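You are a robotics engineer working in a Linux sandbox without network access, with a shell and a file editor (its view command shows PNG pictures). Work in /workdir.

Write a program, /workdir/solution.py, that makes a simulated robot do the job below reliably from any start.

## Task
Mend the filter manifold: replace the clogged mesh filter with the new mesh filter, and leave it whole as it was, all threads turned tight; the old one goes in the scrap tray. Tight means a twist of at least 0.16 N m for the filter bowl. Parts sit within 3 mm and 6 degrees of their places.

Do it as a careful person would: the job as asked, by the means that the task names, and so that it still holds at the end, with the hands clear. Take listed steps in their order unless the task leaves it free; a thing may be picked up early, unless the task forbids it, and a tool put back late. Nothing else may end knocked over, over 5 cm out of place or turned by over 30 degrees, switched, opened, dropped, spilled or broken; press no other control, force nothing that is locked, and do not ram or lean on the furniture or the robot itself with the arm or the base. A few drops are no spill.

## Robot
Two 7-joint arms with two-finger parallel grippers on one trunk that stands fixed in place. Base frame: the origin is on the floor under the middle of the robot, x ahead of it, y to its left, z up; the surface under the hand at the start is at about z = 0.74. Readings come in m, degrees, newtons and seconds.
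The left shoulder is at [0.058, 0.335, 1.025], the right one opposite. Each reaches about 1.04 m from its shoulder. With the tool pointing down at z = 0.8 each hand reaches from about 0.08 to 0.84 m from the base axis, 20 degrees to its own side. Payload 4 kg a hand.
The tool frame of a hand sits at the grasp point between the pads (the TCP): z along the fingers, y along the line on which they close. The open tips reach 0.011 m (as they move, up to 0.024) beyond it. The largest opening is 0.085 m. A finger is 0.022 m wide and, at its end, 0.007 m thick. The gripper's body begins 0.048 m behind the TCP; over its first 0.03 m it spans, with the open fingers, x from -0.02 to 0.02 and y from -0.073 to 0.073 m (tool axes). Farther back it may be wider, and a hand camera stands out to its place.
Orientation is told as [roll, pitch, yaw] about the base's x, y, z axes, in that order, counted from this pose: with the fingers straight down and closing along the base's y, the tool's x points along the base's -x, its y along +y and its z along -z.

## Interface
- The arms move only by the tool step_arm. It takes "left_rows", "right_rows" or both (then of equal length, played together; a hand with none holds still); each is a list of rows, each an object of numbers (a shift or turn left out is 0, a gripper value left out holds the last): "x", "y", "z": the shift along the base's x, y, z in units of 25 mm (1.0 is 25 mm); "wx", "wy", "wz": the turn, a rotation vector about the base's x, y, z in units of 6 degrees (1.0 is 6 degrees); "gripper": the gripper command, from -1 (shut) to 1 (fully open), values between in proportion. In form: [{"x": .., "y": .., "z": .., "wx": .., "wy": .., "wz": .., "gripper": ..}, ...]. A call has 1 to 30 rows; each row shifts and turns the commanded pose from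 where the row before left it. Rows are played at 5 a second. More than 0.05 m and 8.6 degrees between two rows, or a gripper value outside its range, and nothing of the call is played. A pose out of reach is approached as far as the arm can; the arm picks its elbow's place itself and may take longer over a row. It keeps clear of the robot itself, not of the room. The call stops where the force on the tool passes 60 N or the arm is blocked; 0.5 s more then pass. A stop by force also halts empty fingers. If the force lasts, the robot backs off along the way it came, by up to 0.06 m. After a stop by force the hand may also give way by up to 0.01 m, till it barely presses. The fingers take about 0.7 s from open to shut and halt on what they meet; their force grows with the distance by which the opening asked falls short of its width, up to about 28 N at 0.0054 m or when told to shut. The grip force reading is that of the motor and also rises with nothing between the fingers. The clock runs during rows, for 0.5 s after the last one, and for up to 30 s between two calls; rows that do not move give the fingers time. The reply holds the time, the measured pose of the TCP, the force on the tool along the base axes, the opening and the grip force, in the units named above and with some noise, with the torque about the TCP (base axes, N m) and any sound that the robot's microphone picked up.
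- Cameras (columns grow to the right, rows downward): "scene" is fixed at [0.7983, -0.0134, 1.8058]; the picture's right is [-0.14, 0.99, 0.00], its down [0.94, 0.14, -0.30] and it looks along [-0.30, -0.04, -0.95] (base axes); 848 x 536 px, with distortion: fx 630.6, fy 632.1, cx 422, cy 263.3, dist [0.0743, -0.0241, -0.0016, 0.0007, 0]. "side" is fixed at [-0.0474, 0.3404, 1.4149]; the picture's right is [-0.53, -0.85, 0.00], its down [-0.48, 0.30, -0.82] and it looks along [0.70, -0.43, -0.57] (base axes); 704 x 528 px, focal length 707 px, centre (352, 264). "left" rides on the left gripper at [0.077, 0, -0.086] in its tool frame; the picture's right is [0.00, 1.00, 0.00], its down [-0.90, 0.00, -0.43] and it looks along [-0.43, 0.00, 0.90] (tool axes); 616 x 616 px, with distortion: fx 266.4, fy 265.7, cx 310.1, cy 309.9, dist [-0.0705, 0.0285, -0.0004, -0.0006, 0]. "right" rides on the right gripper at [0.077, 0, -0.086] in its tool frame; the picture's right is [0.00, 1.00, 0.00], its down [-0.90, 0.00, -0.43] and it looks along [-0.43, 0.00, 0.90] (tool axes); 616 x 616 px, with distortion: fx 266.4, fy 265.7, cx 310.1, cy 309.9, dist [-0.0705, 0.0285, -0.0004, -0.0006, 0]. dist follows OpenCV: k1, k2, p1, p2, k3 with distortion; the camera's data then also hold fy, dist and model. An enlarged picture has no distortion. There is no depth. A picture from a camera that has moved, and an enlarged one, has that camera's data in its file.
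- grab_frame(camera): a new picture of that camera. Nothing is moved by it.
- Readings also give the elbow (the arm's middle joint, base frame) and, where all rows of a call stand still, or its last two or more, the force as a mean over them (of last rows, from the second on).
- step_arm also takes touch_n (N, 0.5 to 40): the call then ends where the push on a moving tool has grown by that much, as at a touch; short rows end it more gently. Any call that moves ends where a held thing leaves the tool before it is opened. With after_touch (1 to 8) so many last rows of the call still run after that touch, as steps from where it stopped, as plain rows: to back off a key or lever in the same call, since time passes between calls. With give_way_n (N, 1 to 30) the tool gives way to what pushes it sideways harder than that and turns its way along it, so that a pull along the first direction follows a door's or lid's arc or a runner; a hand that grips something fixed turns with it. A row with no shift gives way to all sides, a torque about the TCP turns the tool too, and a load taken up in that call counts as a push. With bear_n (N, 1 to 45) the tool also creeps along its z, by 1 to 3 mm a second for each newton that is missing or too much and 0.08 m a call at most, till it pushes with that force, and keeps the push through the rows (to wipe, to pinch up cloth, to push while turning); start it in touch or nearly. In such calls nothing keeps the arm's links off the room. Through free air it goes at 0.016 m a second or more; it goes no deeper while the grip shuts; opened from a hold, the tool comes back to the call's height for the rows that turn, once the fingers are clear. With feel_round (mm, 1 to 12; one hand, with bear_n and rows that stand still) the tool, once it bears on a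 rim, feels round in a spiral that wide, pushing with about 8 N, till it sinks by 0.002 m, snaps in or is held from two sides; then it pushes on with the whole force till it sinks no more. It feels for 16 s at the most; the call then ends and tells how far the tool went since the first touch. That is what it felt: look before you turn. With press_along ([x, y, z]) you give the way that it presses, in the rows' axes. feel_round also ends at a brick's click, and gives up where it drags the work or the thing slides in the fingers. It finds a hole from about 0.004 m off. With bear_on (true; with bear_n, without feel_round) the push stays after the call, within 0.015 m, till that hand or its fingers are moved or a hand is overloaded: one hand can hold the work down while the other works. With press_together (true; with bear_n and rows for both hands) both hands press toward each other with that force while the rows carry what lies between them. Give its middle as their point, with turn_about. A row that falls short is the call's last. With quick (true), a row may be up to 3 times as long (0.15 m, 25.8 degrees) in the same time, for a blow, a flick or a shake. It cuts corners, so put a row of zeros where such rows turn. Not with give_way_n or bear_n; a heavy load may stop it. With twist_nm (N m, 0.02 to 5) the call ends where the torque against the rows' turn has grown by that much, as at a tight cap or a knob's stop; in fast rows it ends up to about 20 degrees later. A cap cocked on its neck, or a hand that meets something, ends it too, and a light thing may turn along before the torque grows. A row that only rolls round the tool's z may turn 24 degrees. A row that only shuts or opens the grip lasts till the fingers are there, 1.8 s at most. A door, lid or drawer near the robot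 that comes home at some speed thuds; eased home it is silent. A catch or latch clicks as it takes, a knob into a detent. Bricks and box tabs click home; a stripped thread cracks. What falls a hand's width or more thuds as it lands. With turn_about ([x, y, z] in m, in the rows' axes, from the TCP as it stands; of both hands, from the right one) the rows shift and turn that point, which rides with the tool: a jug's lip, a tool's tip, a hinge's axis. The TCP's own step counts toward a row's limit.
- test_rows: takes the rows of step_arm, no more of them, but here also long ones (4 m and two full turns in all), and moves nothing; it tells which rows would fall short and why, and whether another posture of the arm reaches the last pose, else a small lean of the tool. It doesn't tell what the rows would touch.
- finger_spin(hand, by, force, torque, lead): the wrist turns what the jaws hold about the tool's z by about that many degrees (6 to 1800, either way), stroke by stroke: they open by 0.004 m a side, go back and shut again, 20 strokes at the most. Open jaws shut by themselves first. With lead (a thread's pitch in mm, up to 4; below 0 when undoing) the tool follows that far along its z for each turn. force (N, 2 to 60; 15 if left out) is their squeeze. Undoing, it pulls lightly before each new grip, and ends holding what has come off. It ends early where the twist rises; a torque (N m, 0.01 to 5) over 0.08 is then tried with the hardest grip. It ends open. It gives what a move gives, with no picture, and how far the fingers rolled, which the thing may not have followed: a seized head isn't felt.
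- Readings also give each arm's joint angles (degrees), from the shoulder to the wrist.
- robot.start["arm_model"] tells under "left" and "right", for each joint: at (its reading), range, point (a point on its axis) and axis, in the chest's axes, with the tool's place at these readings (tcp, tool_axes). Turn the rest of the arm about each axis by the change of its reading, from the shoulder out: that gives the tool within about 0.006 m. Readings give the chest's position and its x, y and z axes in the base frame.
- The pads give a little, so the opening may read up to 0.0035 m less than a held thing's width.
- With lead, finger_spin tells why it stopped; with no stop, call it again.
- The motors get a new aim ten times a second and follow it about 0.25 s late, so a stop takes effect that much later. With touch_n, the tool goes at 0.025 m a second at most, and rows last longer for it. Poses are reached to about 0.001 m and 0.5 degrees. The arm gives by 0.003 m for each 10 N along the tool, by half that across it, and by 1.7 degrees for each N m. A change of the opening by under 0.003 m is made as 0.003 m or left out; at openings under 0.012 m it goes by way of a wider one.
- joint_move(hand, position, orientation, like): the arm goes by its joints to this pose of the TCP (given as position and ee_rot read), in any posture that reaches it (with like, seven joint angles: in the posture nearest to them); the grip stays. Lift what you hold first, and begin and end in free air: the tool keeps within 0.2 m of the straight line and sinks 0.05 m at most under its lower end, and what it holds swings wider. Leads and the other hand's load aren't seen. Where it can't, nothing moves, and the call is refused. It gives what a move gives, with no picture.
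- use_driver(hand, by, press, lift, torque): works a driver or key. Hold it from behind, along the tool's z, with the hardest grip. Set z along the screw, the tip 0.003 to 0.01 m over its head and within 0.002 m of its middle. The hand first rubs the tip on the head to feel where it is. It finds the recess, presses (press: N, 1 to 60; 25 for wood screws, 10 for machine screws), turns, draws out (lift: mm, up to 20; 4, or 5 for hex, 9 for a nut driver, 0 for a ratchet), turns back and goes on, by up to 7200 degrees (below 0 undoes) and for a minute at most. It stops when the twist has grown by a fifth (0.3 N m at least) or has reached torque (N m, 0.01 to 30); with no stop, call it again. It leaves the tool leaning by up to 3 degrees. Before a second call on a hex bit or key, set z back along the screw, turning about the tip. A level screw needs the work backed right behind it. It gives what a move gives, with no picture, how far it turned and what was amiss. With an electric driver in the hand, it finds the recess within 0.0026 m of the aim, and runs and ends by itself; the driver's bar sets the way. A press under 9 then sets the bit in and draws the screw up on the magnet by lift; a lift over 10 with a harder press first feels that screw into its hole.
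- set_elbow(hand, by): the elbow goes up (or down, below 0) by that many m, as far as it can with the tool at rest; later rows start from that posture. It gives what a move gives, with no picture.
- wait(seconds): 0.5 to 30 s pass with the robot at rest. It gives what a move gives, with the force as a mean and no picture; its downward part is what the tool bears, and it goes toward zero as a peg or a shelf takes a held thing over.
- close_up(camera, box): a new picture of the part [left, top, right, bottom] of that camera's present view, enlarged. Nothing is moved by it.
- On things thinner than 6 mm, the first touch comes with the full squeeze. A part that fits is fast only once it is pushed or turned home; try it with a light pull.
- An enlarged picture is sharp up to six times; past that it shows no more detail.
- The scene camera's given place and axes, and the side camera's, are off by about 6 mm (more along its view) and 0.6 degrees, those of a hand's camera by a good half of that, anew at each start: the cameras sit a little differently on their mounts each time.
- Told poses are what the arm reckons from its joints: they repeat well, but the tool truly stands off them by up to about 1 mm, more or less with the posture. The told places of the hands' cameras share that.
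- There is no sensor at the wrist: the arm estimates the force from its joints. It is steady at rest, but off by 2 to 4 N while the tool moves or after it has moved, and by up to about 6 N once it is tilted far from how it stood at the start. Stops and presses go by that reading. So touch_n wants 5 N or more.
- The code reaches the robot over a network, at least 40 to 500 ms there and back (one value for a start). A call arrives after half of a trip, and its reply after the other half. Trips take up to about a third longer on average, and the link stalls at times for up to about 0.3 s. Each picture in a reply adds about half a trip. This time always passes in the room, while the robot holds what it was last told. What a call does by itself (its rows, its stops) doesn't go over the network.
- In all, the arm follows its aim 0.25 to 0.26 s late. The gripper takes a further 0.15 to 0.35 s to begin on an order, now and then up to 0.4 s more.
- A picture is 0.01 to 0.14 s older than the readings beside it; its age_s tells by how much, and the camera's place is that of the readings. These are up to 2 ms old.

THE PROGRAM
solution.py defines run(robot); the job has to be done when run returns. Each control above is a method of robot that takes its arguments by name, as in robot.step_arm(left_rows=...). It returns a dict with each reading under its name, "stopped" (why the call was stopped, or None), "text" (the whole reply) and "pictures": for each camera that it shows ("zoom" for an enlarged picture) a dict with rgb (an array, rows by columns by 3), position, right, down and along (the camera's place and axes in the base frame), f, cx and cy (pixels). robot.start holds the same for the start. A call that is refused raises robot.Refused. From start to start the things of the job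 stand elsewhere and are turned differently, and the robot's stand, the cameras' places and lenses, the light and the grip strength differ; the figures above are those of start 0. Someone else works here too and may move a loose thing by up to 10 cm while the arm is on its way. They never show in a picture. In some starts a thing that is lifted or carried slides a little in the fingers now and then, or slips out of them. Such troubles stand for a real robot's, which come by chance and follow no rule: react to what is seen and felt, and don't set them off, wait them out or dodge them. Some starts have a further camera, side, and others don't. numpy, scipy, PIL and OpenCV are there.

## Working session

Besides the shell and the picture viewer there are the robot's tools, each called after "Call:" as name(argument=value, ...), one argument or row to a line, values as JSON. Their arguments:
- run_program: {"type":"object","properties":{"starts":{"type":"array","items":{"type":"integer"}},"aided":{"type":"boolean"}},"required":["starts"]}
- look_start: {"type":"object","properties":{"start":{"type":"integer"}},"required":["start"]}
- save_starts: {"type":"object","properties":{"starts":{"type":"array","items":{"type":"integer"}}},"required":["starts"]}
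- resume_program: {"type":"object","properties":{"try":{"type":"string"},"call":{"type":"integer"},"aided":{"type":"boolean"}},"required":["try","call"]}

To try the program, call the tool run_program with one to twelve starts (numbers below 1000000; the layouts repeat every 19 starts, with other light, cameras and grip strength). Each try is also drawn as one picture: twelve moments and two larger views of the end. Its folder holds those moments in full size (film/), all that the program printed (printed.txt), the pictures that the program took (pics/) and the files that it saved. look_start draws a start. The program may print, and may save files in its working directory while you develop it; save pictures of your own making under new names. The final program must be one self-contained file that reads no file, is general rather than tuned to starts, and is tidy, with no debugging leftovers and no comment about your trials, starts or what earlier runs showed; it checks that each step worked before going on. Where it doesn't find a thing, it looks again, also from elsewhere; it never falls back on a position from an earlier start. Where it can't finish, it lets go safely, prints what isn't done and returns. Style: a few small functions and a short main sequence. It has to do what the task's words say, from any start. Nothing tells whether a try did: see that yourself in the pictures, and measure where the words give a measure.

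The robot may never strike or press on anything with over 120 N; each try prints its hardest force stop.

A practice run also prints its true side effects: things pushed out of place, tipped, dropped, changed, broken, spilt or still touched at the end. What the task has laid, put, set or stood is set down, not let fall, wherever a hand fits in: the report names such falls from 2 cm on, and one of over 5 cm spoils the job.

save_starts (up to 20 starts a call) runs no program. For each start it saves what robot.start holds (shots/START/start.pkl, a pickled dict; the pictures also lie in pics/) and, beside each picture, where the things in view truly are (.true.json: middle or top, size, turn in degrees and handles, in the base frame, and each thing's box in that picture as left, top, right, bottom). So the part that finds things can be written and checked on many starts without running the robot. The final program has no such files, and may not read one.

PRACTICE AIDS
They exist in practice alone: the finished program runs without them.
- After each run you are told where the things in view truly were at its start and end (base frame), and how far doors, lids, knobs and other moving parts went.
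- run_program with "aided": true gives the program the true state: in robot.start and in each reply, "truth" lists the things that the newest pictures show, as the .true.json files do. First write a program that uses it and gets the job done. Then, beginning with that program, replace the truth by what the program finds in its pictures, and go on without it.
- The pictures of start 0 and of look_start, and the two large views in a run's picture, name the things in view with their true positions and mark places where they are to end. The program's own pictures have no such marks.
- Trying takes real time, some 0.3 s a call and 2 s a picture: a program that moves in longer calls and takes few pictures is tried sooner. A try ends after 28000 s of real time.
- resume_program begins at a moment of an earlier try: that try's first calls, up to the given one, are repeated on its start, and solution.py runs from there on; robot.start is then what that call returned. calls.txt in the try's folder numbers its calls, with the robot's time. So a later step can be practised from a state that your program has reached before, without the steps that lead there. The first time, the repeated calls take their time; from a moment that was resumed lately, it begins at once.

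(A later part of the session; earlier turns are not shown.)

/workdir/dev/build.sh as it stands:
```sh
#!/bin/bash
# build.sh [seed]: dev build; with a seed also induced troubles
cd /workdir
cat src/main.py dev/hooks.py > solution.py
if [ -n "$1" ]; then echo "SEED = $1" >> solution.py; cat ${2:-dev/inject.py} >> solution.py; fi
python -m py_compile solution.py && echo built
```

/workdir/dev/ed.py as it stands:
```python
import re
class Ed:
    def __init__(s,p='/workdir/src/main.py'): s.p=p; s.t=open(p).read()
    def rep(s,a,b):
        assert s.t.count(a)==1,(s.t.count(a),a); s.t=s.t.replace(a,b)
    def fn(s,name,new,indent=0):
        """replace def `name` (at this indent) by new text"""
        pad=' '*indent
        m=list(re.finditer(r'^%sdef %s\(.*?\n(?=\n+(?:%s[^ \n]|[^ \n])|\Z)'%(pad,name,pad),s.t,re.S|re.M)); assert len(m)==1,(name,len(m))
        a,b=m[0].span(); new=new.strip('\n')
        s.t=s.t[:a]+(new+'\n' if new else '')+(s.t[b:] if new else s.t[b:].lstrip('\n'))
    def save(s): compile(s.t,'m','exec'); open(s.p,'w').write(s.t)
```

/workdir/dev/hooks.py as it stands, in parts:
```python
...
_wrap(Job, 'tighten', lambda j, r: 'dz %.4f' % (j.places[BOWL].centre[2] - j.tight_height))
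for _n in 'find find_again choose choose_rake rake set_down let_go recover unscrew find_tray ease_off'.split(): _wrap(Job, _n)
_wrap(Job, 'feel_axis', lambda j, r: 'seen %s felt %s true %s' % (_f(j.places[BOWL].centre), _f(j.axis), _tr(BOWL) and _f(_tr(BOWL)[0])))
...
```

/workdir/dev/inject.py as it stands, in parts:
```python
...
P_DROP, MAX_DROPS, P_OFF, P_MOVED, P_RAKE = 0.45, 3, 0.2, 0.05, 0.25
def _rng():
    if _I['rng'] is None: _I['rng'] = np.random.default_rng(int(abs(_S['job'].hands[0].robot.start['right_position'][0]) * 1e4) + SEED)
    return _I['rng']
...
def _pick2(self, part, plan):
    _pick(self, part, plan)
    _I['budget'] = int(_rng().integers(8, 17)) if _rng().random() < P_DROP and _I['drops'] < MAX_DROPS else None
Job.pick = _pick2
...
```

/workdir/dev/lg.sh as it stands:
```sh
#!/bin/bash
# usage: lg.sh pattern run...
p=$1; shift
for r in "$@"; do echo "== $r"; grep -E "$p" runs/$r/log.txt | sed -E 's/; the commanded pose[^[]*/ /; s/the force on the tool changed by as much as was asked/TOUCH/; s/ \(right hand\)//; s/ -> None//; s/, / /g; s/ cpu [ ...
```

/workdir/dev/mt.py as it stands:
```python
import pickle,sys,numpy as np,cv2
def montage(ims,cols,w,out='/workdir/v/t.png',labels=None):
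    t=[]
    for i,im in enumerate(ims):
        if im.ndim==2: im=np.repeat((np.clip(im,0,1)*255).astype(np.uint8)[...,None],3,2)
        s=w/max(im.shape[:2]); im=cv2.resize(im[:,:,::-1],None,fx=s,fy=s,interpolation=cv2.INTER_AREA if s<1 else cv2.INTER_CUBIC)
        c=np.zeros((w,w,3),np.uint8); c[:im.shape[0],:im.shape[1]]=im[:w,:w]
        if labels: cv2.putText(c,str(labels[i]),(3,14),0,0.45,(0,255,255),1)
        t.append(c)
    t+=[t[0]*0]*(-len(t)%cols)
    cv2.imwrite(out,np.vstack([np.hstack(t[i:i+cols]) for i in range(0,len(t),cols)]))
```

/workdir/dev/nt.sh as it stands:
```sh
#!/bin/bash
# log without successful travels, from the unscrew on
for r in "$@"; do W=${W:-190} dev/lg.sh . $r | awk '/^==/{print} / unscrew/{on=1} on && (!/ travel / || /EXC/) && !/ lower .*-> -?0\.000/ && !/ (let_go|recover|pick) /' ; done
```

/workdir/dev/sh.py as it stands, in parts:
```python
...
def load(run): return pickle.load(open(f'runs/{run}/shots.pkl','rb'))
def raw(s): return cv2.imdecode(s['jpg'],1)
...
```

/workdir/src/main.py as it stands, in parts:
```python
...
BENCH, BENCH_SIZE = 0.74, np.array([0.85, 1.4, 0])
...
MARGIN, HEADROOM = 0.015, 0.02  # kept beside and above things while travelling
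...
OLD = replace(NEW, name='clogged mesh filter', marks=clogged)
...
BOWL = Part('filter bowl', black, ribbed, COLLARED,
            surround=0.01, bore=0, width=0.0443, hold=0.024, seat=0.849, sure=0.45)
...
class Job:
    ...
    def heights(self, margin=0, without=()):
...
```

```bash
cd /workdir; ls v | head -60; python - <<'EOF'
import sys; sys.path.insert(0,'dev')
from sh import *
D=load('020_start85')['shots']; im=raw(D[0]); print(im.shape)
cv2.imwrite('v/t.png',cv2.resize(im[...,::-1],None,fx=2,fy=2,interpolation=cv2.INTER_CUBIC))
EOF
```

```text
all_left.png
all_right.png
all_scene.png
all_side.png
t.png
t2.png
t3.png
(616, 616, 3)
```

View /workdir/v/t.png

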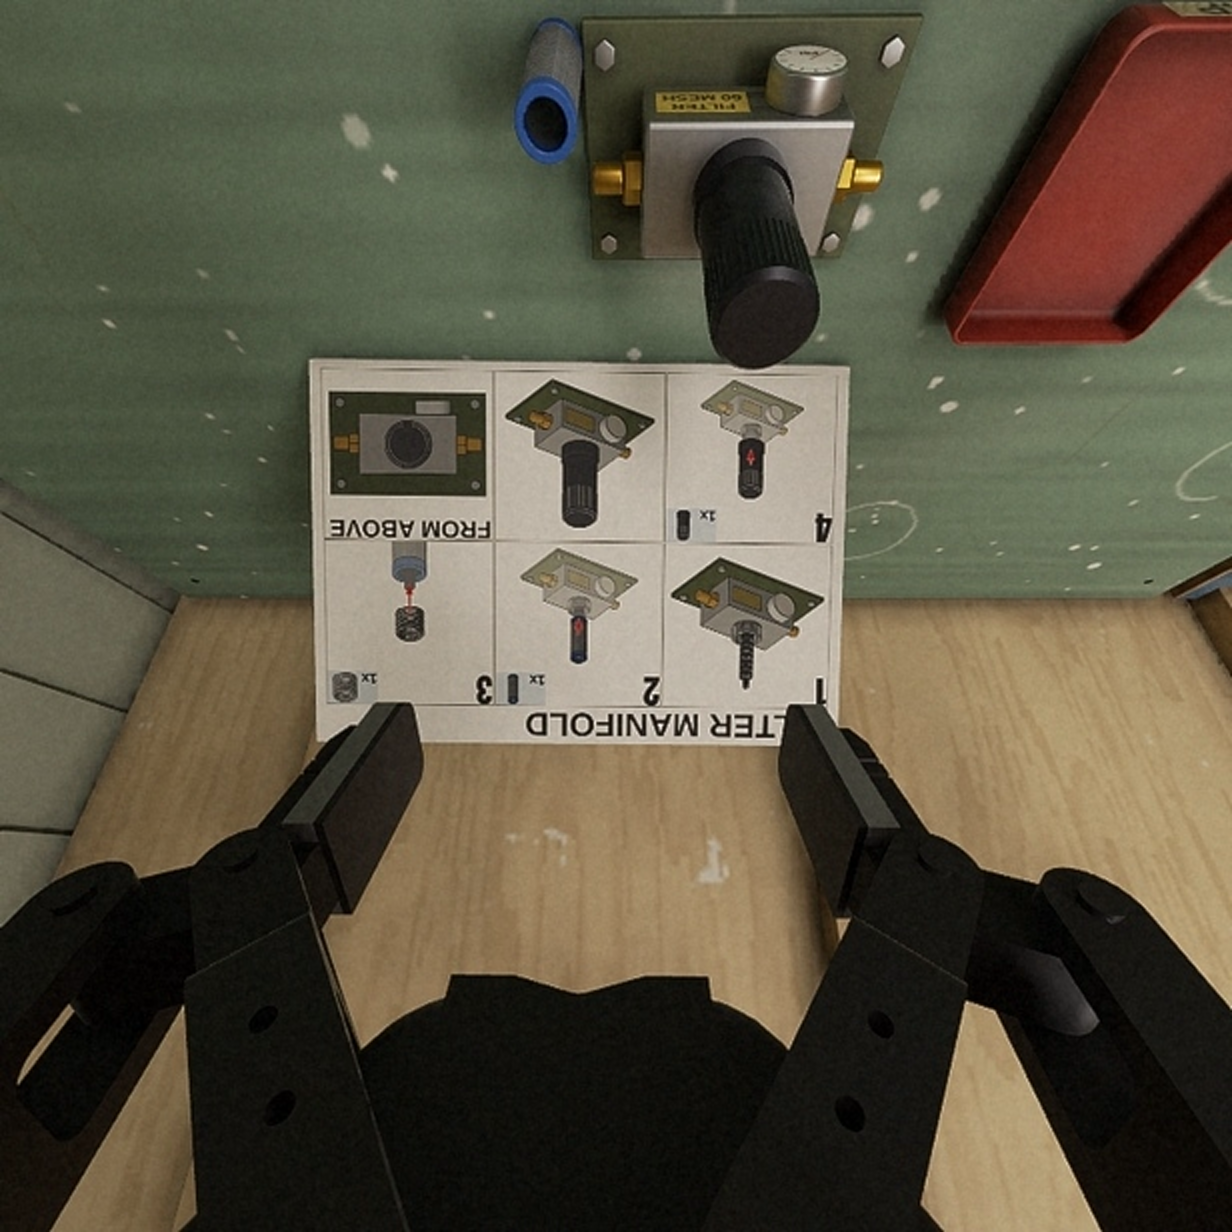

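```bash
cd /workdir; cat > /tmp/e6.py <<'EOF'
import sys; sys.path.insert(0,'dev')
from ed import Ed
e=Ed()
e.rep("""            return body, self.heights(MARGIN, [held.part])
""","""            heights = self.heights(MARGIN, [held.part])
            return body, heights + SAG * (heights > BENCH + 0.001)
""")
e.rep("""FULL_GAP = 0.085
""","""SAG = 0.008  # more headroom for a held part, which may slide down in the jaws
FULL_GAP = 0.085
""")
e.save()
EOF
python /tmp/e6.py; cp src/main.py src/main_v16.py; (timeout 550 python dev/t13.py '[(.675,-.035),(.675,.015),(.675,.065),(.625,.015),(.575,.065),(.675,-.135),(.725,-.085)]' 0 > /tmp/a.txt 2>&1 & timeout 550 python dev/t13.py '[(.675,-.035),(.675,.015),(.675,.065),(.625,.015),(.575,.065),(.675,-.135),(.625,.065)]' 1 > /tmp/b.txt 2>&1; wait); cat /tmp/a.txt /tmp/b.txt; sed -i 's/^P_DROP, MAX_DROPS, P_OFF, P_MOVED, P_RAKE = .*/P_DROP, MAX_DROPS, P_OFF, P_MOVED, P_RAKE = 0.35, 2, 0.1, 0.03, 0.0/' dev/inject.py; python - <<'EOF'
t=open('/workdir/dev/inject.py').read()
t=t.replace("_rng().random() < P_DROP and","_rng().random() < (0.6 if part is OLD else 0.15 if part is BOWL else P_DROP) and")
open('/workdir/dev/inject.py','w').write(t)
EOF
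sed -i 's/find_tray ease_off/find_tray ease_off set_anew make_room/' dev/hooks.py; dev/build.sh 7
```

```text
008_start4 (0.675, -0.035) [ 0.61 -0.08] cpu 23 rbow t10>10 | rspr t0>0 | rfil t20>20 | rfil t10>10 | rspr t0>0 | rbow t10>10
008_start14 (0.675, 0.015) [ 0.68 -0.08] cpu 19 lbow t10>10 | lspr t10>10 | lfil t10>10 | lfil t20>20 | lspr t10>10 | lbow t10>10
008_start11 (0.675, 0.065) [0.75 0.05] cpu 19 lbow t0>0 | lspr t0>0 | lfil t0>0 | lfil t-10>-10 | lspr t0>0 | lbow t10>10
007_start5 (0.625, 0.015) [ 0.68 -0.22] cpu 23 rbow t0>0 | rspr t0>0 | rfil t20>20 | rfil t0>0 | rspr t0>0 | rbow t10>10
007_start6 (0.575, 0.065) [ 0.76 -0.19] cpu 21 rbow t0>0 | rspr t0>0 | rfil t20>20 | rfil t10>10 | rspr t0>0 | rbow t0>0
007_start0 (0.675, -0.135) [ 0.74 -0.19] cpu 17 rbow t0>0 | rspr t0>0 | rfil t10>10 | rfil t10>10 | rspr t0>0 | rbow t0>0
007_start12 (0.725, -0.085) [ 0.84 -0.29] cpu 14 rbow t10>10 | rspr t10>10 | rfil t20>20 | rfil t20>20 | rspr t10>10 | rbow t10>10
008_start10 (0.675, -0.035) [ 0.6  -0.02] cpu 24 rbow t10>10 | rspr t0>0 | rfil t20>20 | rfil t10>10 | rspr t0>0 | rbow t10>10
008_start11 (0.675, 0.015) [ 0.75 -0.  ] cpu 21 lbow t10>10 | lspr t10>10 | lfil t10>10 | rfil t30>30 | lspr t10>10 | lbow t10>10
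008_start18 (0.675, 0.065) [0.55 0.03] cpu 19 lbow t0>0 | lspr t0>0 | lfil t0>0 | lfil t0>0 | lspr t0>0 | lbow t10>10
008_start9 (0.625, 0.015) [ 0.59 -0.08] cpu 22 rbow t0>0 | rspr t0>0 | rfil t20>20 | rfil t0>0 | rspr t0>0 | rbow t10>10
007_start0 (0.575, 0.065) [0.64 0.01] cpu 21 rbow t0>0 | rspr t0>0 | rfil t20>20 | rfil t0>0 | rspr t0>0 | rbow t0>0
007_start15 (0.675, -0.135) [ 0.54 -0.17] cpu 15 rbow t0>0 | rspr t0>0 | rfil t10>10 | rfil t0>0 | rspr t0>0 | rbow t0>0
008_start19 (0.625, 0.065) [0.69 0.01] cpu 12 lbow t0>0 | lspr t0>0 | lfil t0>0 | lfil t10>10 | lspr t0>0 | lbow t0>0
built
```

Call:
run_program(
  starts=[89,90,91,92,93,94,95,96,97,98,99,100],
  aided=true,
)

```text
start 89: the program ran to its end; ended at 759 s after 365 calls; force stops 0; side effects: none; picture: runs/021_start89/film.png
truly, at the start (base frame, m): new mesh filter middle [0.529, -0.175, 0.778], turned -7.0 degrees; filter bowl middle [0.625, 0.015, 0.841], turned -90.0 degrees; scrap tray top [0.645, 0.245, 0.743], turned -90.0 degrees
truly, at the end (base frame, m): new mesh filter middle [0.625, 0.015, 0.826], turned -8.0 degrees; filter bowl middle [0.625, 0.015, 0.841], turned -117.0 degrees; clogged mesh filter middle [0.644, 0.218, 0.782], turned -65.0 degrees; scrap tray top [0.645, 0.245, 0.743], turned -90.0 degrees
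Trying again: the filter bowl slipped out.
Trying again: the filter spring slipped out.
Done: the new filter is in, the bowl is tight and the old filter is in the scrap tray.

start 90: the program ran to its end; ended at 999 s after 488 calls; force stops 0; side effects: none; picture: runs/021_start90/film.png
truly, at the start (base frame, m): new mesh filter middle [0.534, -0.131, 0.778], turned -97.0 degrees; filter bowl middle [0.525, -0.035, 0.841], turned -90.0 degrees; scrap tray top [0.545, 0.195, 0.743], turned -90.0 degrees; scrap tray middle [0.545, 0.195, 0.755], turned -90.0 degrees
truly, at the end (base frame, m): new mesh filter middle [0.526, -0.035, 0.826], turned -86.0 degrees; filter bowl middle [0.525, -0.035, 0.841], turned -90.0 degrees; clogged mesh filter middle [0.527, 0.174, 0.757], turned 15.0 degrees; scrap tray top [0.545, 0.194, 0.743], turned -90.0 degrees
Trying again: the clogged mesh filter slipped out.
Trying again: the clogged mesh filter is not at its place.
Trying again: the new mesh filter did not come to rest where it should.
Trying again: the filter spring is not at its place.
Trying again: the filter bowl did not come to rest where it should.
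Done: the new filter is in, the bowl is tight and the old filter is in the scrap tray.

start 91: the program ran to its end; ended at 726 s after 329 calls; force stops 0; side effects: none; picture: runs/021_start91/film.png
truly, at the start (base frame, m): new mesh filter middle [0.387, -0.07, 0.778], turned -49.0 degrees; filter bowl middle [0.525, -0.035, 0.841], turned -90.0 degrees; scrap tray top [0.545, 0.195, 0.743], turned -90.0 degrees; scrap tray middle [0.545, 0.195, 0.755], turned -90.0 degrees
truly, at the end (base frame, m): new mesh filter middle [0.525, -0.035, 0.826], turned -80.0 degrees; filter bowl middle [0.525, -0.035, 0.841], turned -92.0 degrees; clogged mesh filter middle [0.521, 0.194, 0.782], turned -83.0 degrees; scrap tray top [0.545, 0.195, 0.743], turned -90.0 degrees
Trying again: the filter spring slipped out.
Done: the new filter is in, the bowl is tight and the old filter is in the scrap tray.

start 92: the program ran to its end; ended at 719 s after 315 calls; force stops 0; side effects: none; picture: runs/021_start92/film.png
truly, at the start (base frame, m): new mesh filter middle [0.618, 0.056, 0.778], turned -55.0 degrees; filter bowl middle [0.525, -0.035, 0.841], turned -90.0 degrees; scrap tray top [0.545, 0.195, 0.743], turned -90.0 degrees; scrap tray middle [0.545, 0.195, 0.755], turned -90.0 degrees
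truly, at the end (base frame, m): new mesh filter middle [0.525, -0.035, 0.826], turned -69.0 degrees; filter bowl middle [0.525, -0.035, 0.841], turned -103.0 degrees; clogged mesh filter middle [0.52, 0.195, 0.782], turned -91.0 degrees; scrap tray top [0.545, 0.195, 0.743], turned -90.0 degrees
Trying again: the clogged mesh filter slipped out.
Done: the new filter is in, the bowl is tight and the old filter is in the scrap tray.

start 93: the program ran to its end; ended at 880 s after 372 calls; force stops 0; side effects: none; picture: runs/021_start93/film.png
truly, at the start (base frame, m): new mesh filter middle [0.581, -0.159, 0.778], turned 63.0 degrees; filter bowl middle [0.575, -0.035, 0.841], turned -90.0 degrees; scrap tray top [0.595, 0.195, 0.743], turned -90.0 degrees; scrap tray middle [0.595, 0.195, 0.755], turned -90.0 degrees; leaflet middle [0.79, -0.152, 0.873], turned -85.0 degrees
truly, at the end (base frame, m): new mesh filter middle [0.574, -0.034, 0.826], turned 62.0 degrees; filter bowl middle [0.575, -0.035, 0.841], turned -88.0 degrees; clogged mesh filter middle [0.6, 0.197, 0.757], turned 15.0 degrees; scrap tray top [0.595, 0.195, 0.743], turned -90.0 degrees
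Trying again: the filter spring slipped out.
Trying again: the clogged mesh filter slipped out.
Trying again: the clogged mesh filter is not at its place.
Done: the new filter is in, the bowl is tight and the old filter is in the scrap tray.

start 94: the program ran to its end; ended at 633 s after 288 calls; force stops 0; side effects: none; picture: runs/021_start94/film.png
truly, at the start (base frame, m): new mesh filter middle [0.449, -0.069, 0.778], turned -48.0 degrees; filter bowl middle [0.575, -0.035, 0.841], turned -90.0 degrees; scrap tray top [0.595, 0.195, 0.743], turned -90.0 degrees; scrap tray middle [0.595, 0.195, 0.755], turned -90.0 degrees
truly, at the end (base frame, m): new mesh filter middle [0.576, -0.035, 0.826], turned -47.0 degrees; filter bowl middle [0.575, -0.035, 0.841], turned -89.0 degrees; clogged mesh filter middle [0.595, 0.194, 0.782], turned -60.0 degrees; scrap tray top [0.595, 0.195, 0.743], turned -90.0 degrees
Done: the new filter is in, the bowl is tight and the old filter is in the scrap tray.

start 95: the program ran to its end; ended at 902 s after 418 calls; force stops 0; side effects: none; picture: runs/021_start95/film.png
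truly, at the start (base frame, m): new mesh filter middle [0.644, -0.089, 0.778], turned 151.0 degrees; filter bowl middle [0.575, -0.035, 0.841], turned -90.0 degrees; scrap tray top [0.595, 0.195, 0.743], turned -90.0 degrees; scrap tray middle [0.595, 0.195, 0.755], turned -90.0 degrees
truly, at the end (base frame, m): new mesh filter middle [0.574, -0.035, 0.826], turned 91.0 degrees; filter bowl middle [0.575, -0.035, 0.841], turned -89.0 degrees; clogged mesh filter middle [0.596, 0.171, 0.782], turned -91.0 degrees; scrap tray top [0.595, 0.195, 0.743], turned -90.0 degrees
Trying again: the filter bowl slipped out.
Trying again: the filter bowl is still on its thread.
Trying again: the filter spring slipped out.
Trying again: the filter bowl slipped out.
Trying again: the filter bowl is still on its thread.
Done: the new filter is in, the bowl is tight and the old filter is in the scrap tray.

start 96: the program ran to its end; ended at 788 s after 457 calls; force stops 0; side effects: none; picture: runs/021_start96/film.png
truly, at the start (base frame, m): new mesh filter middle [0.704, 0.015, 0.778], turned 133.0 degrees; filter bowl middle [0.625, -0.035, 0.841], turned -90.0 degrees; scrap tray top [0.645, 0.195, 0.743], turned -90.0 degrees; scrap tray middle [0.645, 0.195, 0.755], turned -90.0 degrees
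truly, at the end (base frame, m): new mesh filter middle [0.625, -0.034, 0.826], turned 132.0 degrees; filter bowl middle [0.625, -0.035, 0.841], turned -134.0 degrees; clogged mesh filter middle [0.619, 0.168, 0.782], turned -60.0 degrees; scrap tray top [0.645, 0.195, 0.743], turned -90.0 degrees
Trying again: the filter spring slipped out.
Trying again: the filter spring slipped out.
Trying again: the filter spring is not at its place.
Done: the new filter is in, the bowl is tight and the old filter is in the scrap tray.

start 97: the program ran to its end; ended at 630 s after 317 calls; force stops 0; side effects: none; picture: runs/021_start97/film.png
truly, at the start (base frame, m): new mesh filter middle [0.387, -0.109, 0.778], turned -125.0 degrees; filter bowl middle [0.525, -0.035, 0.841], turned -90.0 degrees; scrap tray top [0.545, 0.195, 0.743], turned -90.0 degrees; scrap tray middle [0.545, 0.195, 0.755], turned -90.0 degrees
truly, at the end (base frame, m): new mesh filter middle [0.526, -0.035, 0.826], turned -125.0 degrees; filter bowl middle [0.525, -0.035, 0.841], turned -88.0 degrees; clogged mesh filter middle [0.52, 0.194, 0.782], turned -90.0 degrees; scrap tray top [0.545, 0.195, 0.743], turned -90.0 degrees
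Trying again: the filter bowl slipped out.
Done: the new filter is in, the bowl is tight and the old filter is in the scrap tray.

start 98: the program ran to its end; ended at 630 s after 306 calls; force stops 0; side effects: none; picture: runs/021_start98/film.png
truly, at the start (base frame, m): new mesh filter middle [0.703, 0.097, 0.778], turned 17.0 degrees; filter bowl middle [0.675, -0.035, 0.841], turned -90.0 degrees; scrap tray top [0.695, 0.195, 0.743], turned -90.0 degrees; scrap tray middle [0.695, 0.195, 0.755], turned -90.0 degrees
truly, at the end (base frame, m): new mesh filter middle [0.676, -0.035, 0.826], turned -1.0 degrees; filter bowl middle [0.675, -0.035, 0.841], turned -39.0 degrees; clogged mesh filter middle [0.67, 0.194, 0.782], turned -75.0 degrees; scrap tray top [0.695, 0.195, 0.743], turned -90.0 degrees
Trying again: the new mesh filter slipped out.
Done: the new filter is in, the bowl is tight and the old filter is in the scrap tray.

start 99: the program ran to its end; ended at 916 s after 374 calls; force stops 0; side effects: none; picture: runs/021_start99/film.png
truly, at the start (base frame, m): new mesh filter middle [0.459, -0.132, 0.778], turned 12.0 degrees; filter bowl middle [0.525, -0.085, 0.841], turned -90.0 degrees; scrap tray top [0.545, 0.145, 0.743], turned -90.0 degrees; scrap tray middle [0.545, 0.145, 0.755], turned -90.0 degrees
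truly, at the end (base frame, m): new mesh filter middle [0.525, -0.084, 0.826], turned -2.0 degrees; filter bowl middle [0.525, -0.085, 0.841], turned -86.0 degrees; clogged mesh filter middle [0.546, 0.146, 0.757], turned 14.0 degrees; scrap tray top [0.545, 0.145, 0.743], turned -90.0 degrees
Trying again: the filter spring slipped out.
Trying again: the clogged mesh filter slipped out.
Trying again: the clogged mesh filter slipped out.
Done: the new filter is in, the bowl is tight and the old filter is in the scrap tray.

start 100: the program ran to its end; ended at 651 s after 339 calls; force stops 0; side effects: none; picture: runs/021_start100/film.png
truly, at the start (base frame, m): new mesh filter middle [0.683, -0.271, 0.778], turned -27.0 degrees; filter bowl middle [0.625, -0.035, 0.841], turned -90.0 degrees; scrap tray top [0.645, 0.195, 0.743], turned -90.0 degrees; scrap tray middle [0.645, 0.195, 0.755], turned -90.0 degrees
truly, at the end (base frame, m): new mesh filter middle [0.625, -0.035, 0.826], turned -15.0 degrees; filter bowl middle [0.625, -0.035, 0.841], turned -145.0 degrees; clogged mesh filter middle [0.623, 0.17, 0.782], turned -60.0 degrees; scrap tray top [0.645, 0.195, 0.743], turned -90.0 degrees
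Trying again: the new mesh filter slipped out.
Trying again: the filter bowl is not at its place.
Done: the new filter is in, the bowl is tight and the old filter is in the scrap tray.
```

```bash
cd /workdir; W=200 dev/nt.sh 021_start90 | sed -n '/choose clogged/,$p' | cut -c1-200; W=200 dev/nt.sh 021_start95 | grep -E "EXC|STOP|DROP|OFFSET|MOVED|seat belief|recognise|set_anew|unscrew" | grep -v TOUCH
```

```text
307/551 choose clogged in the scrap tray -> (right,([.5249 -.0351 .8444 330 .],0.0498,[.5197 .1952 .743],330,0)) 
313 glance clogged #22 match 0.65 marks 0.61 err [-0.1 -0.1 0. ] tilt 0/0
DROP clogged mesh filter ([0.379 0.143 0.753] 90 147.0)
 STOP step_arm INJECTED drop of clogged mesh filter [.5205 .1314 .8629] [0.2 -0.9 0.6] 0.02
327 travel [.5191 .1956 .8165 330 -.1] -> EXC the clogged mesh filter slipped out [.5205 .1314 .8629 -30 .] gap 0.0000 F[0.2 -0.9 0.6] j[29 64 -51 49 45 82 85]
327/579 set_down [.5197 .1952 .743] 330 0 -> EXC the clogged mesh filter slipped out 
 seat belief #24 0.00 err [ 177.9 -199.1 73. ] tilt 0/90
 recognise #29 P([.3462 .1648 .7533]|[-.55 -.83 .]) belief 0.84 [(0.85 1.0) (0.83 1.0) (0.83 1.0) (0.84 1.0)] err [-0.8 0.8 0.3] tilt 90/90
365 find clogged [.5205 .1314 .8629] 
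365 find_again clogged [.5205 .1314 .8629] 
365/647 choose clogged in the scrap tray -> (right,([.3415 .1577 .7683 -123 10],0.0498,[.5196 .1702 .743],285,90)) 
380 glance clogged #30 match 0.84 marks 1.00 err [-0.8 0.8 0.3] tilt 90/90
395 check_grip #31 P([.0114 .0001 .0164]|[-.99 . .16]) match 0.88 err [ 0.9 -0.5 -1.4] tilt 89/90
 STOP 14: TOUCH [.5219 .1625 .7738] [1.5 0.1 1.2] 0.0
405 glance clogged -> EXC the clogged mesh filter is not at its place #32 match 0.46 marks 1.00 err [-7.4 -3.8 -1. ] tilt 90/90
405/714 set_down [.5196 .1702 .743] 285 90 -> EXC the clogged mesh filter is not at its place 
 seat belief #34 0.00 err [ -2.1 -209.1 69. ] tilt 0/90
 recognise #38 P([.5259 .1738 .7566]|[.25 -.97 .]) belief 0.81 [(0.8 1.0) (0.81 1.0) (0.71 1.0) (0.66 1.0)] err [-1.1 -0.2 -0.4] tilt 90/90
439 find clogged [.5216 .1623 .8893] P([.5196 .1702 .756]|[.26 -.97 .]) 
439 find_again clogged [.5216 .1623 .8893] 
457/797 find_tray 
457/798 choose new on the manifold -> (right,([.5332 -.1305 .7973 300 .],0.0498,[.5249 -.0351 .788],300,0)) 
462 glance new #40 match 0.84 marks 1.00 err [-0.8 0.5 1. ] tilt 0/0
476 check_grip #41 P([-.0002 .0001 .0187]|[. . -1.000]) match 0.92 err [-0.1 0.2 0.1] tilt 0/0
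OFFSET [-.0038 -.0006 .]
 STOP 11: TOUCH [.529 -.0346 .9201] [1.2 0.4 1.7] 0.13
 STOP 2: TOUCH [.529 -.0345 .9201] [1.0 0.4 1.6] 0.04
482 lower [.5285 -.0344 .8447 300 -.1] -> 0.07535 [.529 -.0345 .9201 -60 .] gap 0.0260 F[1.0 0.4 1.6] j[6 51 -56 73 41 77 59]
 STOP 3: it sank and bears again or is held from two sides [.5276 -.0382 .903] [-0.5 0.8 1.3] 0.01
490 feel_in [.5276 -.0382 .903 -59 -2] gap 0.0260 F[-0.5 0.8 1.3] j[4 52 -56 74 40 75 61] | the right tool went since the first touch: [-0.0016 -0.0038 -0.0172] stopped in row 3: it sank and bears aga
490/851 set_down [.5249 -.0351 .788] 300 0 -> EXC the new mesh filter did not come to rest where it should 
497 check_grip #42 P([.0012 -.0035 .0188]|[. . -1.000]) match 0.51 err [-3.9 0. -0.9] tilt 0/6
 STOP 6: TOUCH [.4381 -.2148 .7973] [0.3 -0.7 0.9] 0.07
506 glance new -> EXC the new mesh filter is not at its place #43 match 0.38 marks 1.00 err [-2.3 -3.4 0. ] tilt 0/0
506 set_down [.4347 -.2154 .74] 300 0 -> EXC the new mesh filter is not at its place 
 seat belief #45 0.00 err [ 87.9 176.9 48. ] tilt 0/0
 recognise #49 P([.4361 -.2116 .7792]|[. . 1.000]) belief 0.87 [(0.82 1.0) (0.84 1.0) (0.85 1.0) (0.88 1.0)] err [-0.9 0.4 1.2] tilt 0/0
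539 find new [.5276 -.0382 .903] P([.4347 -.2154 .778]|[. . 1.000]) 
539 find_again new [.5276 -.0382 .903] 
539/933 choose new on the manifold -> (right,([.4361 -.2116 .7976 75 .],0.0498,[.5249 -.0351 .788],90,0)) 
551 glance new #50 match 0.83 marks 1.00 err [-0.9 0.4 1.2] tilt 0/0
564 check_grip #51 P([-.0007 .0002 .0201]|[-. . -1.000]) match 0.80 err [-0.1 0.3 0.2] tilt 0/0
OFFSET [.0049 .0001 .]
 STOP 11: TOUCH [.5201 -.0358 .922] [0.0 0.0 1.0] 0.15
 STOP 2: TOUCH [.5201 -.0357 .9219] [0.5 0.3 1.1] 0.09
570 lower [.5202 -.036 .8461 90 .] -> 0.07579 [.5201 -.0357 .9219 90 -.1] gap 0.0264 F[0.5 0.3 1.1] j[28 38 -9 75 6 67 -127]
 STOP 3: it sank and bears again or is held from two sides [.5249 -.0355 .8464] [0.9 -0.3 1.3] 0.03
578 feel_in [.5249 -.0355 .8464 90 -.4] gap 0.0264 F[0.9 -0.3 1.3] j[28 44 -7 80 7 57 -127] | the right tool went since the first touch: [0.0049 0.0001 -0.0753] stopped in row 3: it sank and bears aga
583 glance new #52 match 0.66 marks 1.00 err [-1.1 -0.1 0. ] tilt 0/0
583/994 set_down [.5249 -.0351 .788] 90 0 
MOVED filter spring [-.0655 -.0684 .]
583/995 choose spring on the manifold -> (right,([.3092 -.0723 .7681 90 -10],0.0454,[.5249 -.0351 .864],90,0)) 
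588 glance spring -> EXC the filter spring is not at its place #53 match 0.00 marks 0.00 err [-65.8 -67.7 0. ] tilt 0/0
 seat belief #55 0.05 err [143.6 -26.5 124. ] tilt 0/0
 recognise #59 P([.3077 -.0752 .7199]|[-.22 -.21 .95]) belief 0.00 [(0.0 0.0) (0.0 0.26) (0.0 0.31) (0.0 0.0)] err [-67.3 -69.2 -30.1] tilt 18/0
 recognise #64 P([.374 -.0053 .7505]|[. . 1.000]) belief 0.88 [(0.68 1.0) (0.87 1.0) (0.86 1.0) (0.89 1.0)] err [-1. 0.7 0.5] tilt 0/0
660 find spring [.3094 -.0732 .8895] P([.3092 -.0737 .75]|[-. -. 1.000]) 
660 find_again spring [.3094 -.0732 .8895] 
660/1114 choose spring on the manifold -> (right,([.374 -.0053 .7671 120 .],0.0454,[.5249 -.0351 .864],120,0)) 
674 glance spring #65 match 0.66 marks 0.46 err [-1. 0.7 0.5] tilt 0/0
682 lower [.374 -.0053 .7671 120 .] -> -0.001331 [.3739 -.0064 .7658 120 .] gap 0.0451 F[1.6 -0.7 1.4] j[51 42 8 106 -10 33 -96]
688 check_grip #66 P([-.0008 -.0001 .0169]|[. -. -1.000]) match 0.80 err [-0.6 1.3 -1. ] tilt 0/0
 STOP 12: TOUCH [.5256 -.035 .8899] [1.3 0.8 1.5] -0.05
698 glance spring #67 match 0.69 marks 1.00 err [-1.1 -0.1 0. ] tilt 0/0
698/1155 set_down [.5249 -.0351 .864] 120 0 
698/1156 choose bowl on the manifold -> (right,([.3747 -.1254 .8241 120 .],0.0683,[.5249 -.0351 .796],120,0)) 
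703 glance bowl #68 match 0.52 marks 1.00 err [-0.3 -0.4 0. ] tilt 0/0
716 check_grip #69 P([-.0008 -.0002 .0803]|[.01 -. -1.000]) match 0.70 err [ 0.2 -0.1 -27.7] tilt 0/0
725 lower [.5247 -.0353 .9293 120 -.5] -> -0.01425 [.5247 -.0349 .9151 120 -.4] gap 0.0449 F[1.4 0.3 -1.4] j[39 39 12 75 -8 67 -86]
725/1186 set_down [.5249 -.0351 .796] 120 0 -> EXC the filter bowl did not come to rest where it should 
733 check_grip #70 P([-.0008 -.0002 .0803]|[.01 -. -1.000]) match 0.80 err [ -0.5 -0.1 -28.2] tilt 0/0
737 lower [.3745 -.1256 .8733 120 -.5] -> -0.01575 [.3752 -.1257 .8576 120 -.5] gap 0.0449 F[1.3 -0.1 -1.2] j[42 24 11 116 -6 40 -86]
737 set_down [.3747 -.1254 .74] 120 0 -> EXC the filter bowl did not come to rest where it should 
 STOP 5: TOUCH [.3757 -.1252 .8453] [0.7 -0.4 -0.8] 0.18
 STOP 2: TOUCH [.3762 -.125 .8452] [0.6 -0.6 -0.6] 0.12
740 lower [.3752 -.1257 .76 120 -.5] -> 0.0852 [.3762 -.125 .8452 120 -.5] gap 0.0449 F[0.6 -0.6 -0.6] j[41 26 11 116 -7 38 -86]
 seat belief #72 0.24 err [148.9 89.9 56. ] tilt 0/0
 recognise #78 P([.3752 -.1251 .7922]|[. . 1.000]) belief 0.87 [(0.79 1.0) (0.85 1.0) (0.9 1.0) (0.74 1.0)] err [-0.8 -0.1 -0.8] tilt 0/0
785 find bowl [.5247 -.0349 .9151] 
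785 find_again bowl [.5247 -.0349 .9151] 
 seat belief #80 0.63 err [-0.6 0.2 0. ] tilt 0/0
810 find_again spring [.5249 -.0351 .] 
810/1281 choose bowl on the manifold -> (right,([.3752 -.1251 .8233 255 .],0.0683,[.5249 -.0351 .796],255,0)) 
826 check_grip #81 P([-.0001 -. .0311]|[. . -1.000]) match 0.99 err [-0.1 0.1 -0.8] tilt 0/0
 STOP 26: TOUCH [.5247 -.035 .8795] [2.0 0.3 -0.2] 0.21
839 glance bowl #82 match 0.84 marks 1.00 err [-0.1 -0.1 0. ] tilt 0/0
839/1316 set_down [.5249 -.0351 .796] 255 0 
 STOP finger_spin the twist at the wrist rose to the torque asked for 218.0 3 [.5247 -.0355 .8706] [0.6 -0.3 -0.4] 0.16
 STOP finger_spin the twist at the wrist rose to the torque asked for 1.0 2 [.525 -.0358 .8707] [1.0 -0.7 0.4] 0.1
 recognise #86 P([.5244 -.0352 .8405]|[. . 1.000]) belief 0.81 [(0.8 1.0) (0.81 1.0) (0.82 1.0) (0.76 1.0)] err [-0.6 -0.2 -0.5] tilt 0/0
972 find bowl [.5249 -.0351 .] P([.5249 -.0351 .841]|[. . 1.000]) 
972/1477 tighten -> True dz -0.0005
999/1500 go_home [.3602 -.4806 1.120 -50 .] gap 0.0852 F[2.4 1.1 0.5] j[-37 3 -10 90 0 87 156]
241/439 unscrew 
 STOP 5: the held thing left the tool [.5748 -.0358 .9488] [0.8 -0.1 -0.9] -0.07
259 travel [.4257 -.1253 .8444 345 .] -> EXC the filter bowl slipped out [.5748 -.0358 .9488 .1 -.3] gap 0.0316 F[0.8 -0.1 -0.9] j[6 57 -64 59 49 89 124]
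259/467 set_down [.4254 -.1252 .74] 345 0 -> EXC the filter bowl slipped out 
 seat belief #17 0.77 err [0. 0.1 0. ] tilt 0/0
368/613 unscrew 
384 ease_off -> EXC the filter bowl is still on its thread 
 seat belief #19 0.78 err [0. 0.1 0. ] tilt 0/0
496/814 unscrew 
DROP filter spring ([0.478 -0.021 0.75] 0 -89.0)
 STOP step_arm INJECTED drop of filter spring [.4406 -.0081 .8088] [0.9 -0.2 -0.3] 0.12
543 travel [.4255 -.0052 .7866 345 .1] -> EXC the filter spring slipped out [.4406 -.0081 .8088 -15 .] gap 0.0000 F[0.9 -0.2 -0.3] j[7 59 -62 92 56 65 81]
543/884 set_down [.4254 -.0052 .74] 345 0 -> EXC the filter spring slipped out 
 seat belief #24 0.08 
 recognise #29 P([.478 -.0194 .7507]|[. . 1.000]) belief 0.90 [(0.9 1.0) (0.86 1.0) (0.43 0.35) (0.9 1.0)] err [-0. 1.6 0.7] tilt 0/0
DROP filter bowl ([0.575 -0.035 0.849] 0 -87.0)
 STOP step_arm INJECTED drop of filter bowl [.5741 -.0354 .9967] [0.5 -0.5 -1.0] 0.04
707 travel [.5749 -.0349 .9965 330 .1] -> EXC the filter bowl slipped out [.5741 -.0354 .9967 -30 -.] gap 0.0000 F[0.5 -0.5 -1.0] j[12 49 -49 53 35 90 102]
707/1120 set_down [.575 -.0349 .796] 330 0 -> EXC the filter bowl slipped out 
 seat belief #43 0.80 err [0. 0.1 0. ] tilt 0/0
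732 ease_off -> EXC the filter bowl is still on its thread 
 seat belief #46 0.81 err [0. 0.1 0. ] tilt 0/0
746/1158 set_anew bowl on the manifold 
 STOP finger_spin the twist at the wrist rose to the torque asked for 234.0 3 [.575 -.0342 .869] [0.5 -0.2 -0.1] 0.01
 STOP finger_spin the twist at the wrist rose to the torque asked for 2.0 2 [.5746 -.0337 .8695] [-0.4 -0.2 -1.5] 0.07
 recognise #50 P([.5752 -.0349 .8412]|[. . 1.000]) belief 0.80 [(0.81 1.0) (0.8 1.0) (0.8 1.0) (0.76 1.0)] err [0.2 0.1 0.2] tilt 0/0
```

```bash
cd /workdir; for r in 89 91 92 93 96 97 98 99 100; do W=170 dev/nt.sh 021_start$r | grep -E "==|glance.*EXC|DROP|OFFSET|MOVED|recognise|set_anew|make_room|rake|choose.*None|feel_in|blocked"; done
```

```text
== 021_start89
DROP filter bowl ([0.625 0.015 0.849] 0 -71.0)
DROP filter spring ([0.415 0.014 0.75] 0 -90.0)
 recognise #33 P([.4146 .014 .7505]|[. . 1.000]) belief 0.91 [(0.85 1.0) (0.89 1.0) (0.9 1.0) (0.91 1.0)] err [-0.4 -0. 0.5] tilt 0/0
OFFSET [-.003 -.003 .]
542 feel_in [.6249 .0155 .8446 -60 .6] gap 0.0260 F[1.8 0.7 -0.6] j[22 63 -31 46 28 78 76] | the right tool went since the first touch: [-0.0036 -0.003 -0.0753] stopped i
 recognise #51 P([.6252 .0147 .8408]|[. . 1.000]) belief 0.81 [(0.78 1.0) (0.81 1.0) (0.81 1.0) (0.69 1.0)] err [ 0.2 -0.3 -0.2] tilt 0/0
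== 021_start91
DROP filter spring ([0.513 -0.073 0.798] 0 -117.0)
 recognise #41 P([.5129 -.0733 .7993]|[. . 1.000]) belief 0.87 [(0.87 1.0) (0.14 0.33) (0.88 1.0) (0.33 1.0)] err [-0.1 -0.3 1.3] tilt 0/0
OFFSET [.0024 -.0042 .]
 recognise #51 P([.5251 -.0355 .8413]|[. . 1.000]) belief 0.81 [(0.8 1.0) (0.82 1.0) (0.8 1.0) (0.69 1.0)] err [ 0.1 -0.5 0.3] tilt 0/0
== 021_start92
DROP clogged mesh filter ([0.523 0.111 0.778] 0 -91.0)
 recognise #29 P([.5221 .1109 .7779]|[. . 1.000]) belief 0.79 [(0.81 1.0) (0.78 1.0) (0.72 1.0) (0.65 1.0)] err [-0.9 -0.1 -0.1] tilt 0/0
 recognise #46 P([.5247 -.0355 .8399]|[. . 1.000]) belief 0.81 [(0.8 1.0) (0.82 1.0) (0.8 1.0) (0.69 1.0)] err [-0.3 -0.5 -1.1] tilt 0/0
== 021_start93
DROP filter spring ([0.429 -0.006 0.75] 0 -91.0)
 recognise #26 P([.429 -.0058 .7506]|[. . 1.000]) belief 0.90 [(0.86 1.0) (0.88 1.0) (0.89 1.0) (0.91 1.0)] err [0. 0.2 0.6] tilt 0/0
DROP clogged mesh filter ([0.588 0.184 0.757] 90 12.0)
 recognise #39 P([.5876 .1835 .7571]|[.2 -.98 .]) belief 0.83 [(0.75 1.0) (0.9 1.0) (0.76 1.0) (0.47 1.0)] err [-0.4 -0.5 0.1] tilt 90/90
522 glance clogged -> EXC the clogged mesh filter is not at its place #42 match 0.31 marks 1.00 err [-4.4 -3. -1. ] tilt 90/90
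 recognise #48 P([.6003 .1961 .7579]|[.26 -.97 -.]) belief 0.83 [(0.73 1.0) (0.82 1.0) (0.84 1.0) (0.58 1.0)] err [ 0.3 -0.9 0.9] tilt 90/90
576/945 set_anew clogged in the scrap tray 
 recognise #62 P([.5751 -.0358 .8419]|[. . 1.000]) belief 0.82 [(0.79 1.0) (0.82 1.0) (0.82 1.0) (0.77 1.0)] err [ 0.1 -0.8 0.9] tilt 0/0
== 021_start96
DROP filter spring ([0.537 -0.185 0.75] 0 -135.0)
 recognise #25 P([.5376 -.1849 .7498]|[. . 1.000]) belief 0.92 [(0.88 1.0) (0.86 1.0) (0.92 1.0) (0.91 1.0)] err [ 0.6 0.1 -0.2] tilt 0/0
DROP filter spring ([0.777 -0.365 0.751] 90 -55.0)
 recognise #84 P([.8633 -.4875 .7497]|[.79 .61 .]) belief 0.88 [(0.89 1.0) (0.83 1.0) (0.86 1.0) (0.86 1.0)] err [ 0.3 -0.5 -1.3] tilt 90/90
566 glance spring -> EXC the filter spring is not at its place #87 match 0.57 marks 0.11 err [-0.8 2.2 0. ] tilt 0/180
 recognise #99 P([.6264 -.0356 .8412]|[. . 1.000]) belief 0.81 [(0.81 1.0) (0.81 1.0) (0.81 1.0) (0.69 1.0)] err [ 1.4 -0.6 0.2] tilt 0/0
== 021_start97
 recognise #40 P([.4356 -.1739 .7927]|[. . 1.000]) belief 0.88 [(0.86 1.0) (0.84 1.0) (0.9 1.0) (0.81 1.0)] err [-0.4 -0.9 -0.3] tilt 0/0
 recognise #49 P([.5251 -.0363 .8408]|[. . 1.000]) belief 0.82 [(0.82 1.0) (0.83 1.0) (0.81 1.0) (0.59 1.0)] err [ 0.1 -1.3 -0.2] tilt 0/0
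== 021_start98
DROP new mesh filter ([0.678 -0.032 0.902] 9 9.0)
OFFSET [-.004 .0027 .]
413 feel_in [.674 -.0351 .8446 -106 -10] gap 0.0256 F[0.8 0.0 -0.3] j[12 58 -26 55 17 62 42] | the right tool went since the first touch: [-0.005 0.0031 -0.0752] stopped 
418/716 set_anew new on the manifold 
 recognise #44 P([.675 -.0354 .8413]|[. . 1.000]) belief 0.86 [(0.88 1.0) (0.85 1.0) (0.81 1.0) (0.8 1.0)] err [-0. -0.4 0.3] tilt 0/0
== 021_start99
DROP filter spring ([0.396 -0.069 0.751] 90 -124.0)
 recognise #25 P([.3962 -.0678 .7514]|[-.9 .44 .]) belief 0.85 [(0.84 1.0) (0.86 1.0) (0.82 1.0) (0.79 1.0)] err [0.2 1.2 0.4] tilt 90/90
DROP clogged mesh filter ([0.578 0.012 0.757] 96 -21.0)
 recognise #34 P([.578 .0132 .7586]|[.38 .92 -.11]) belief 0.90 [(0.88 1.0) (0.92 1.0) (0.86 1.0) (0.8 1.0)] err [-0. 1.2 1.6] tilt 96/96
 recognise #46 P([.547 .1449 .759]|[-.05 -1.000 -.]) belief 0.80 [(0.83 1.0) (0.78 1.0) (0.75 1.0) (0.66 1.0)] err [-1. 0.9 2. ] tilt 90/90
615/951 set_anew clogged in the scrap tray 
OFFSET [.0042 .0023 .]
662 feel_in [.5245 -.083 .846 -29 -.3] gap 0.0262 F[1.6 -0.1 1.9] j[-2 56 -59 85 49 68 86] | the right tool went since the first touch: [0.0053 0.002 -0.0754] stopped in 
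 recognise #63 P([.5248 -.0846 .843]|[. . 1.000]) belief 0.81 [(0.79 1.0) (0.82 1.0) (0.81 1.0) (0.77 1.0)] err [-0.2 0.4 2. ] tilt 0/0
== 021_start100
DROP new mesh filter ([0.676 -0.239 0.778] 0 -15.0)
 recognise #41 P([.6763 -.2403 .7803]|[. . 1.000]) belief 0.88 [(0.85 1.0) (0.88 1.0) (0.82 1.0) (0.88 1.0)] err [ 0.3 -1.3 2.3] tilt 0/0
OFFSET [-.0014 .0038 .]
483 glance bowl -> EXC the filter bowl is not at its place #50 match 0.42 marks 1.00 err [ 0.3 -0.7 0. ] tilt 0/0
 recognise #56 P([.6258 -.0368 .8426]|[. . 1.000]) belief 0.81 [(0.78 1.0) (0.81 1.0) (0.81 1.0) (0.77 1.0)] err [ 0.8 -1.8 1.6] tilt 0/0
```

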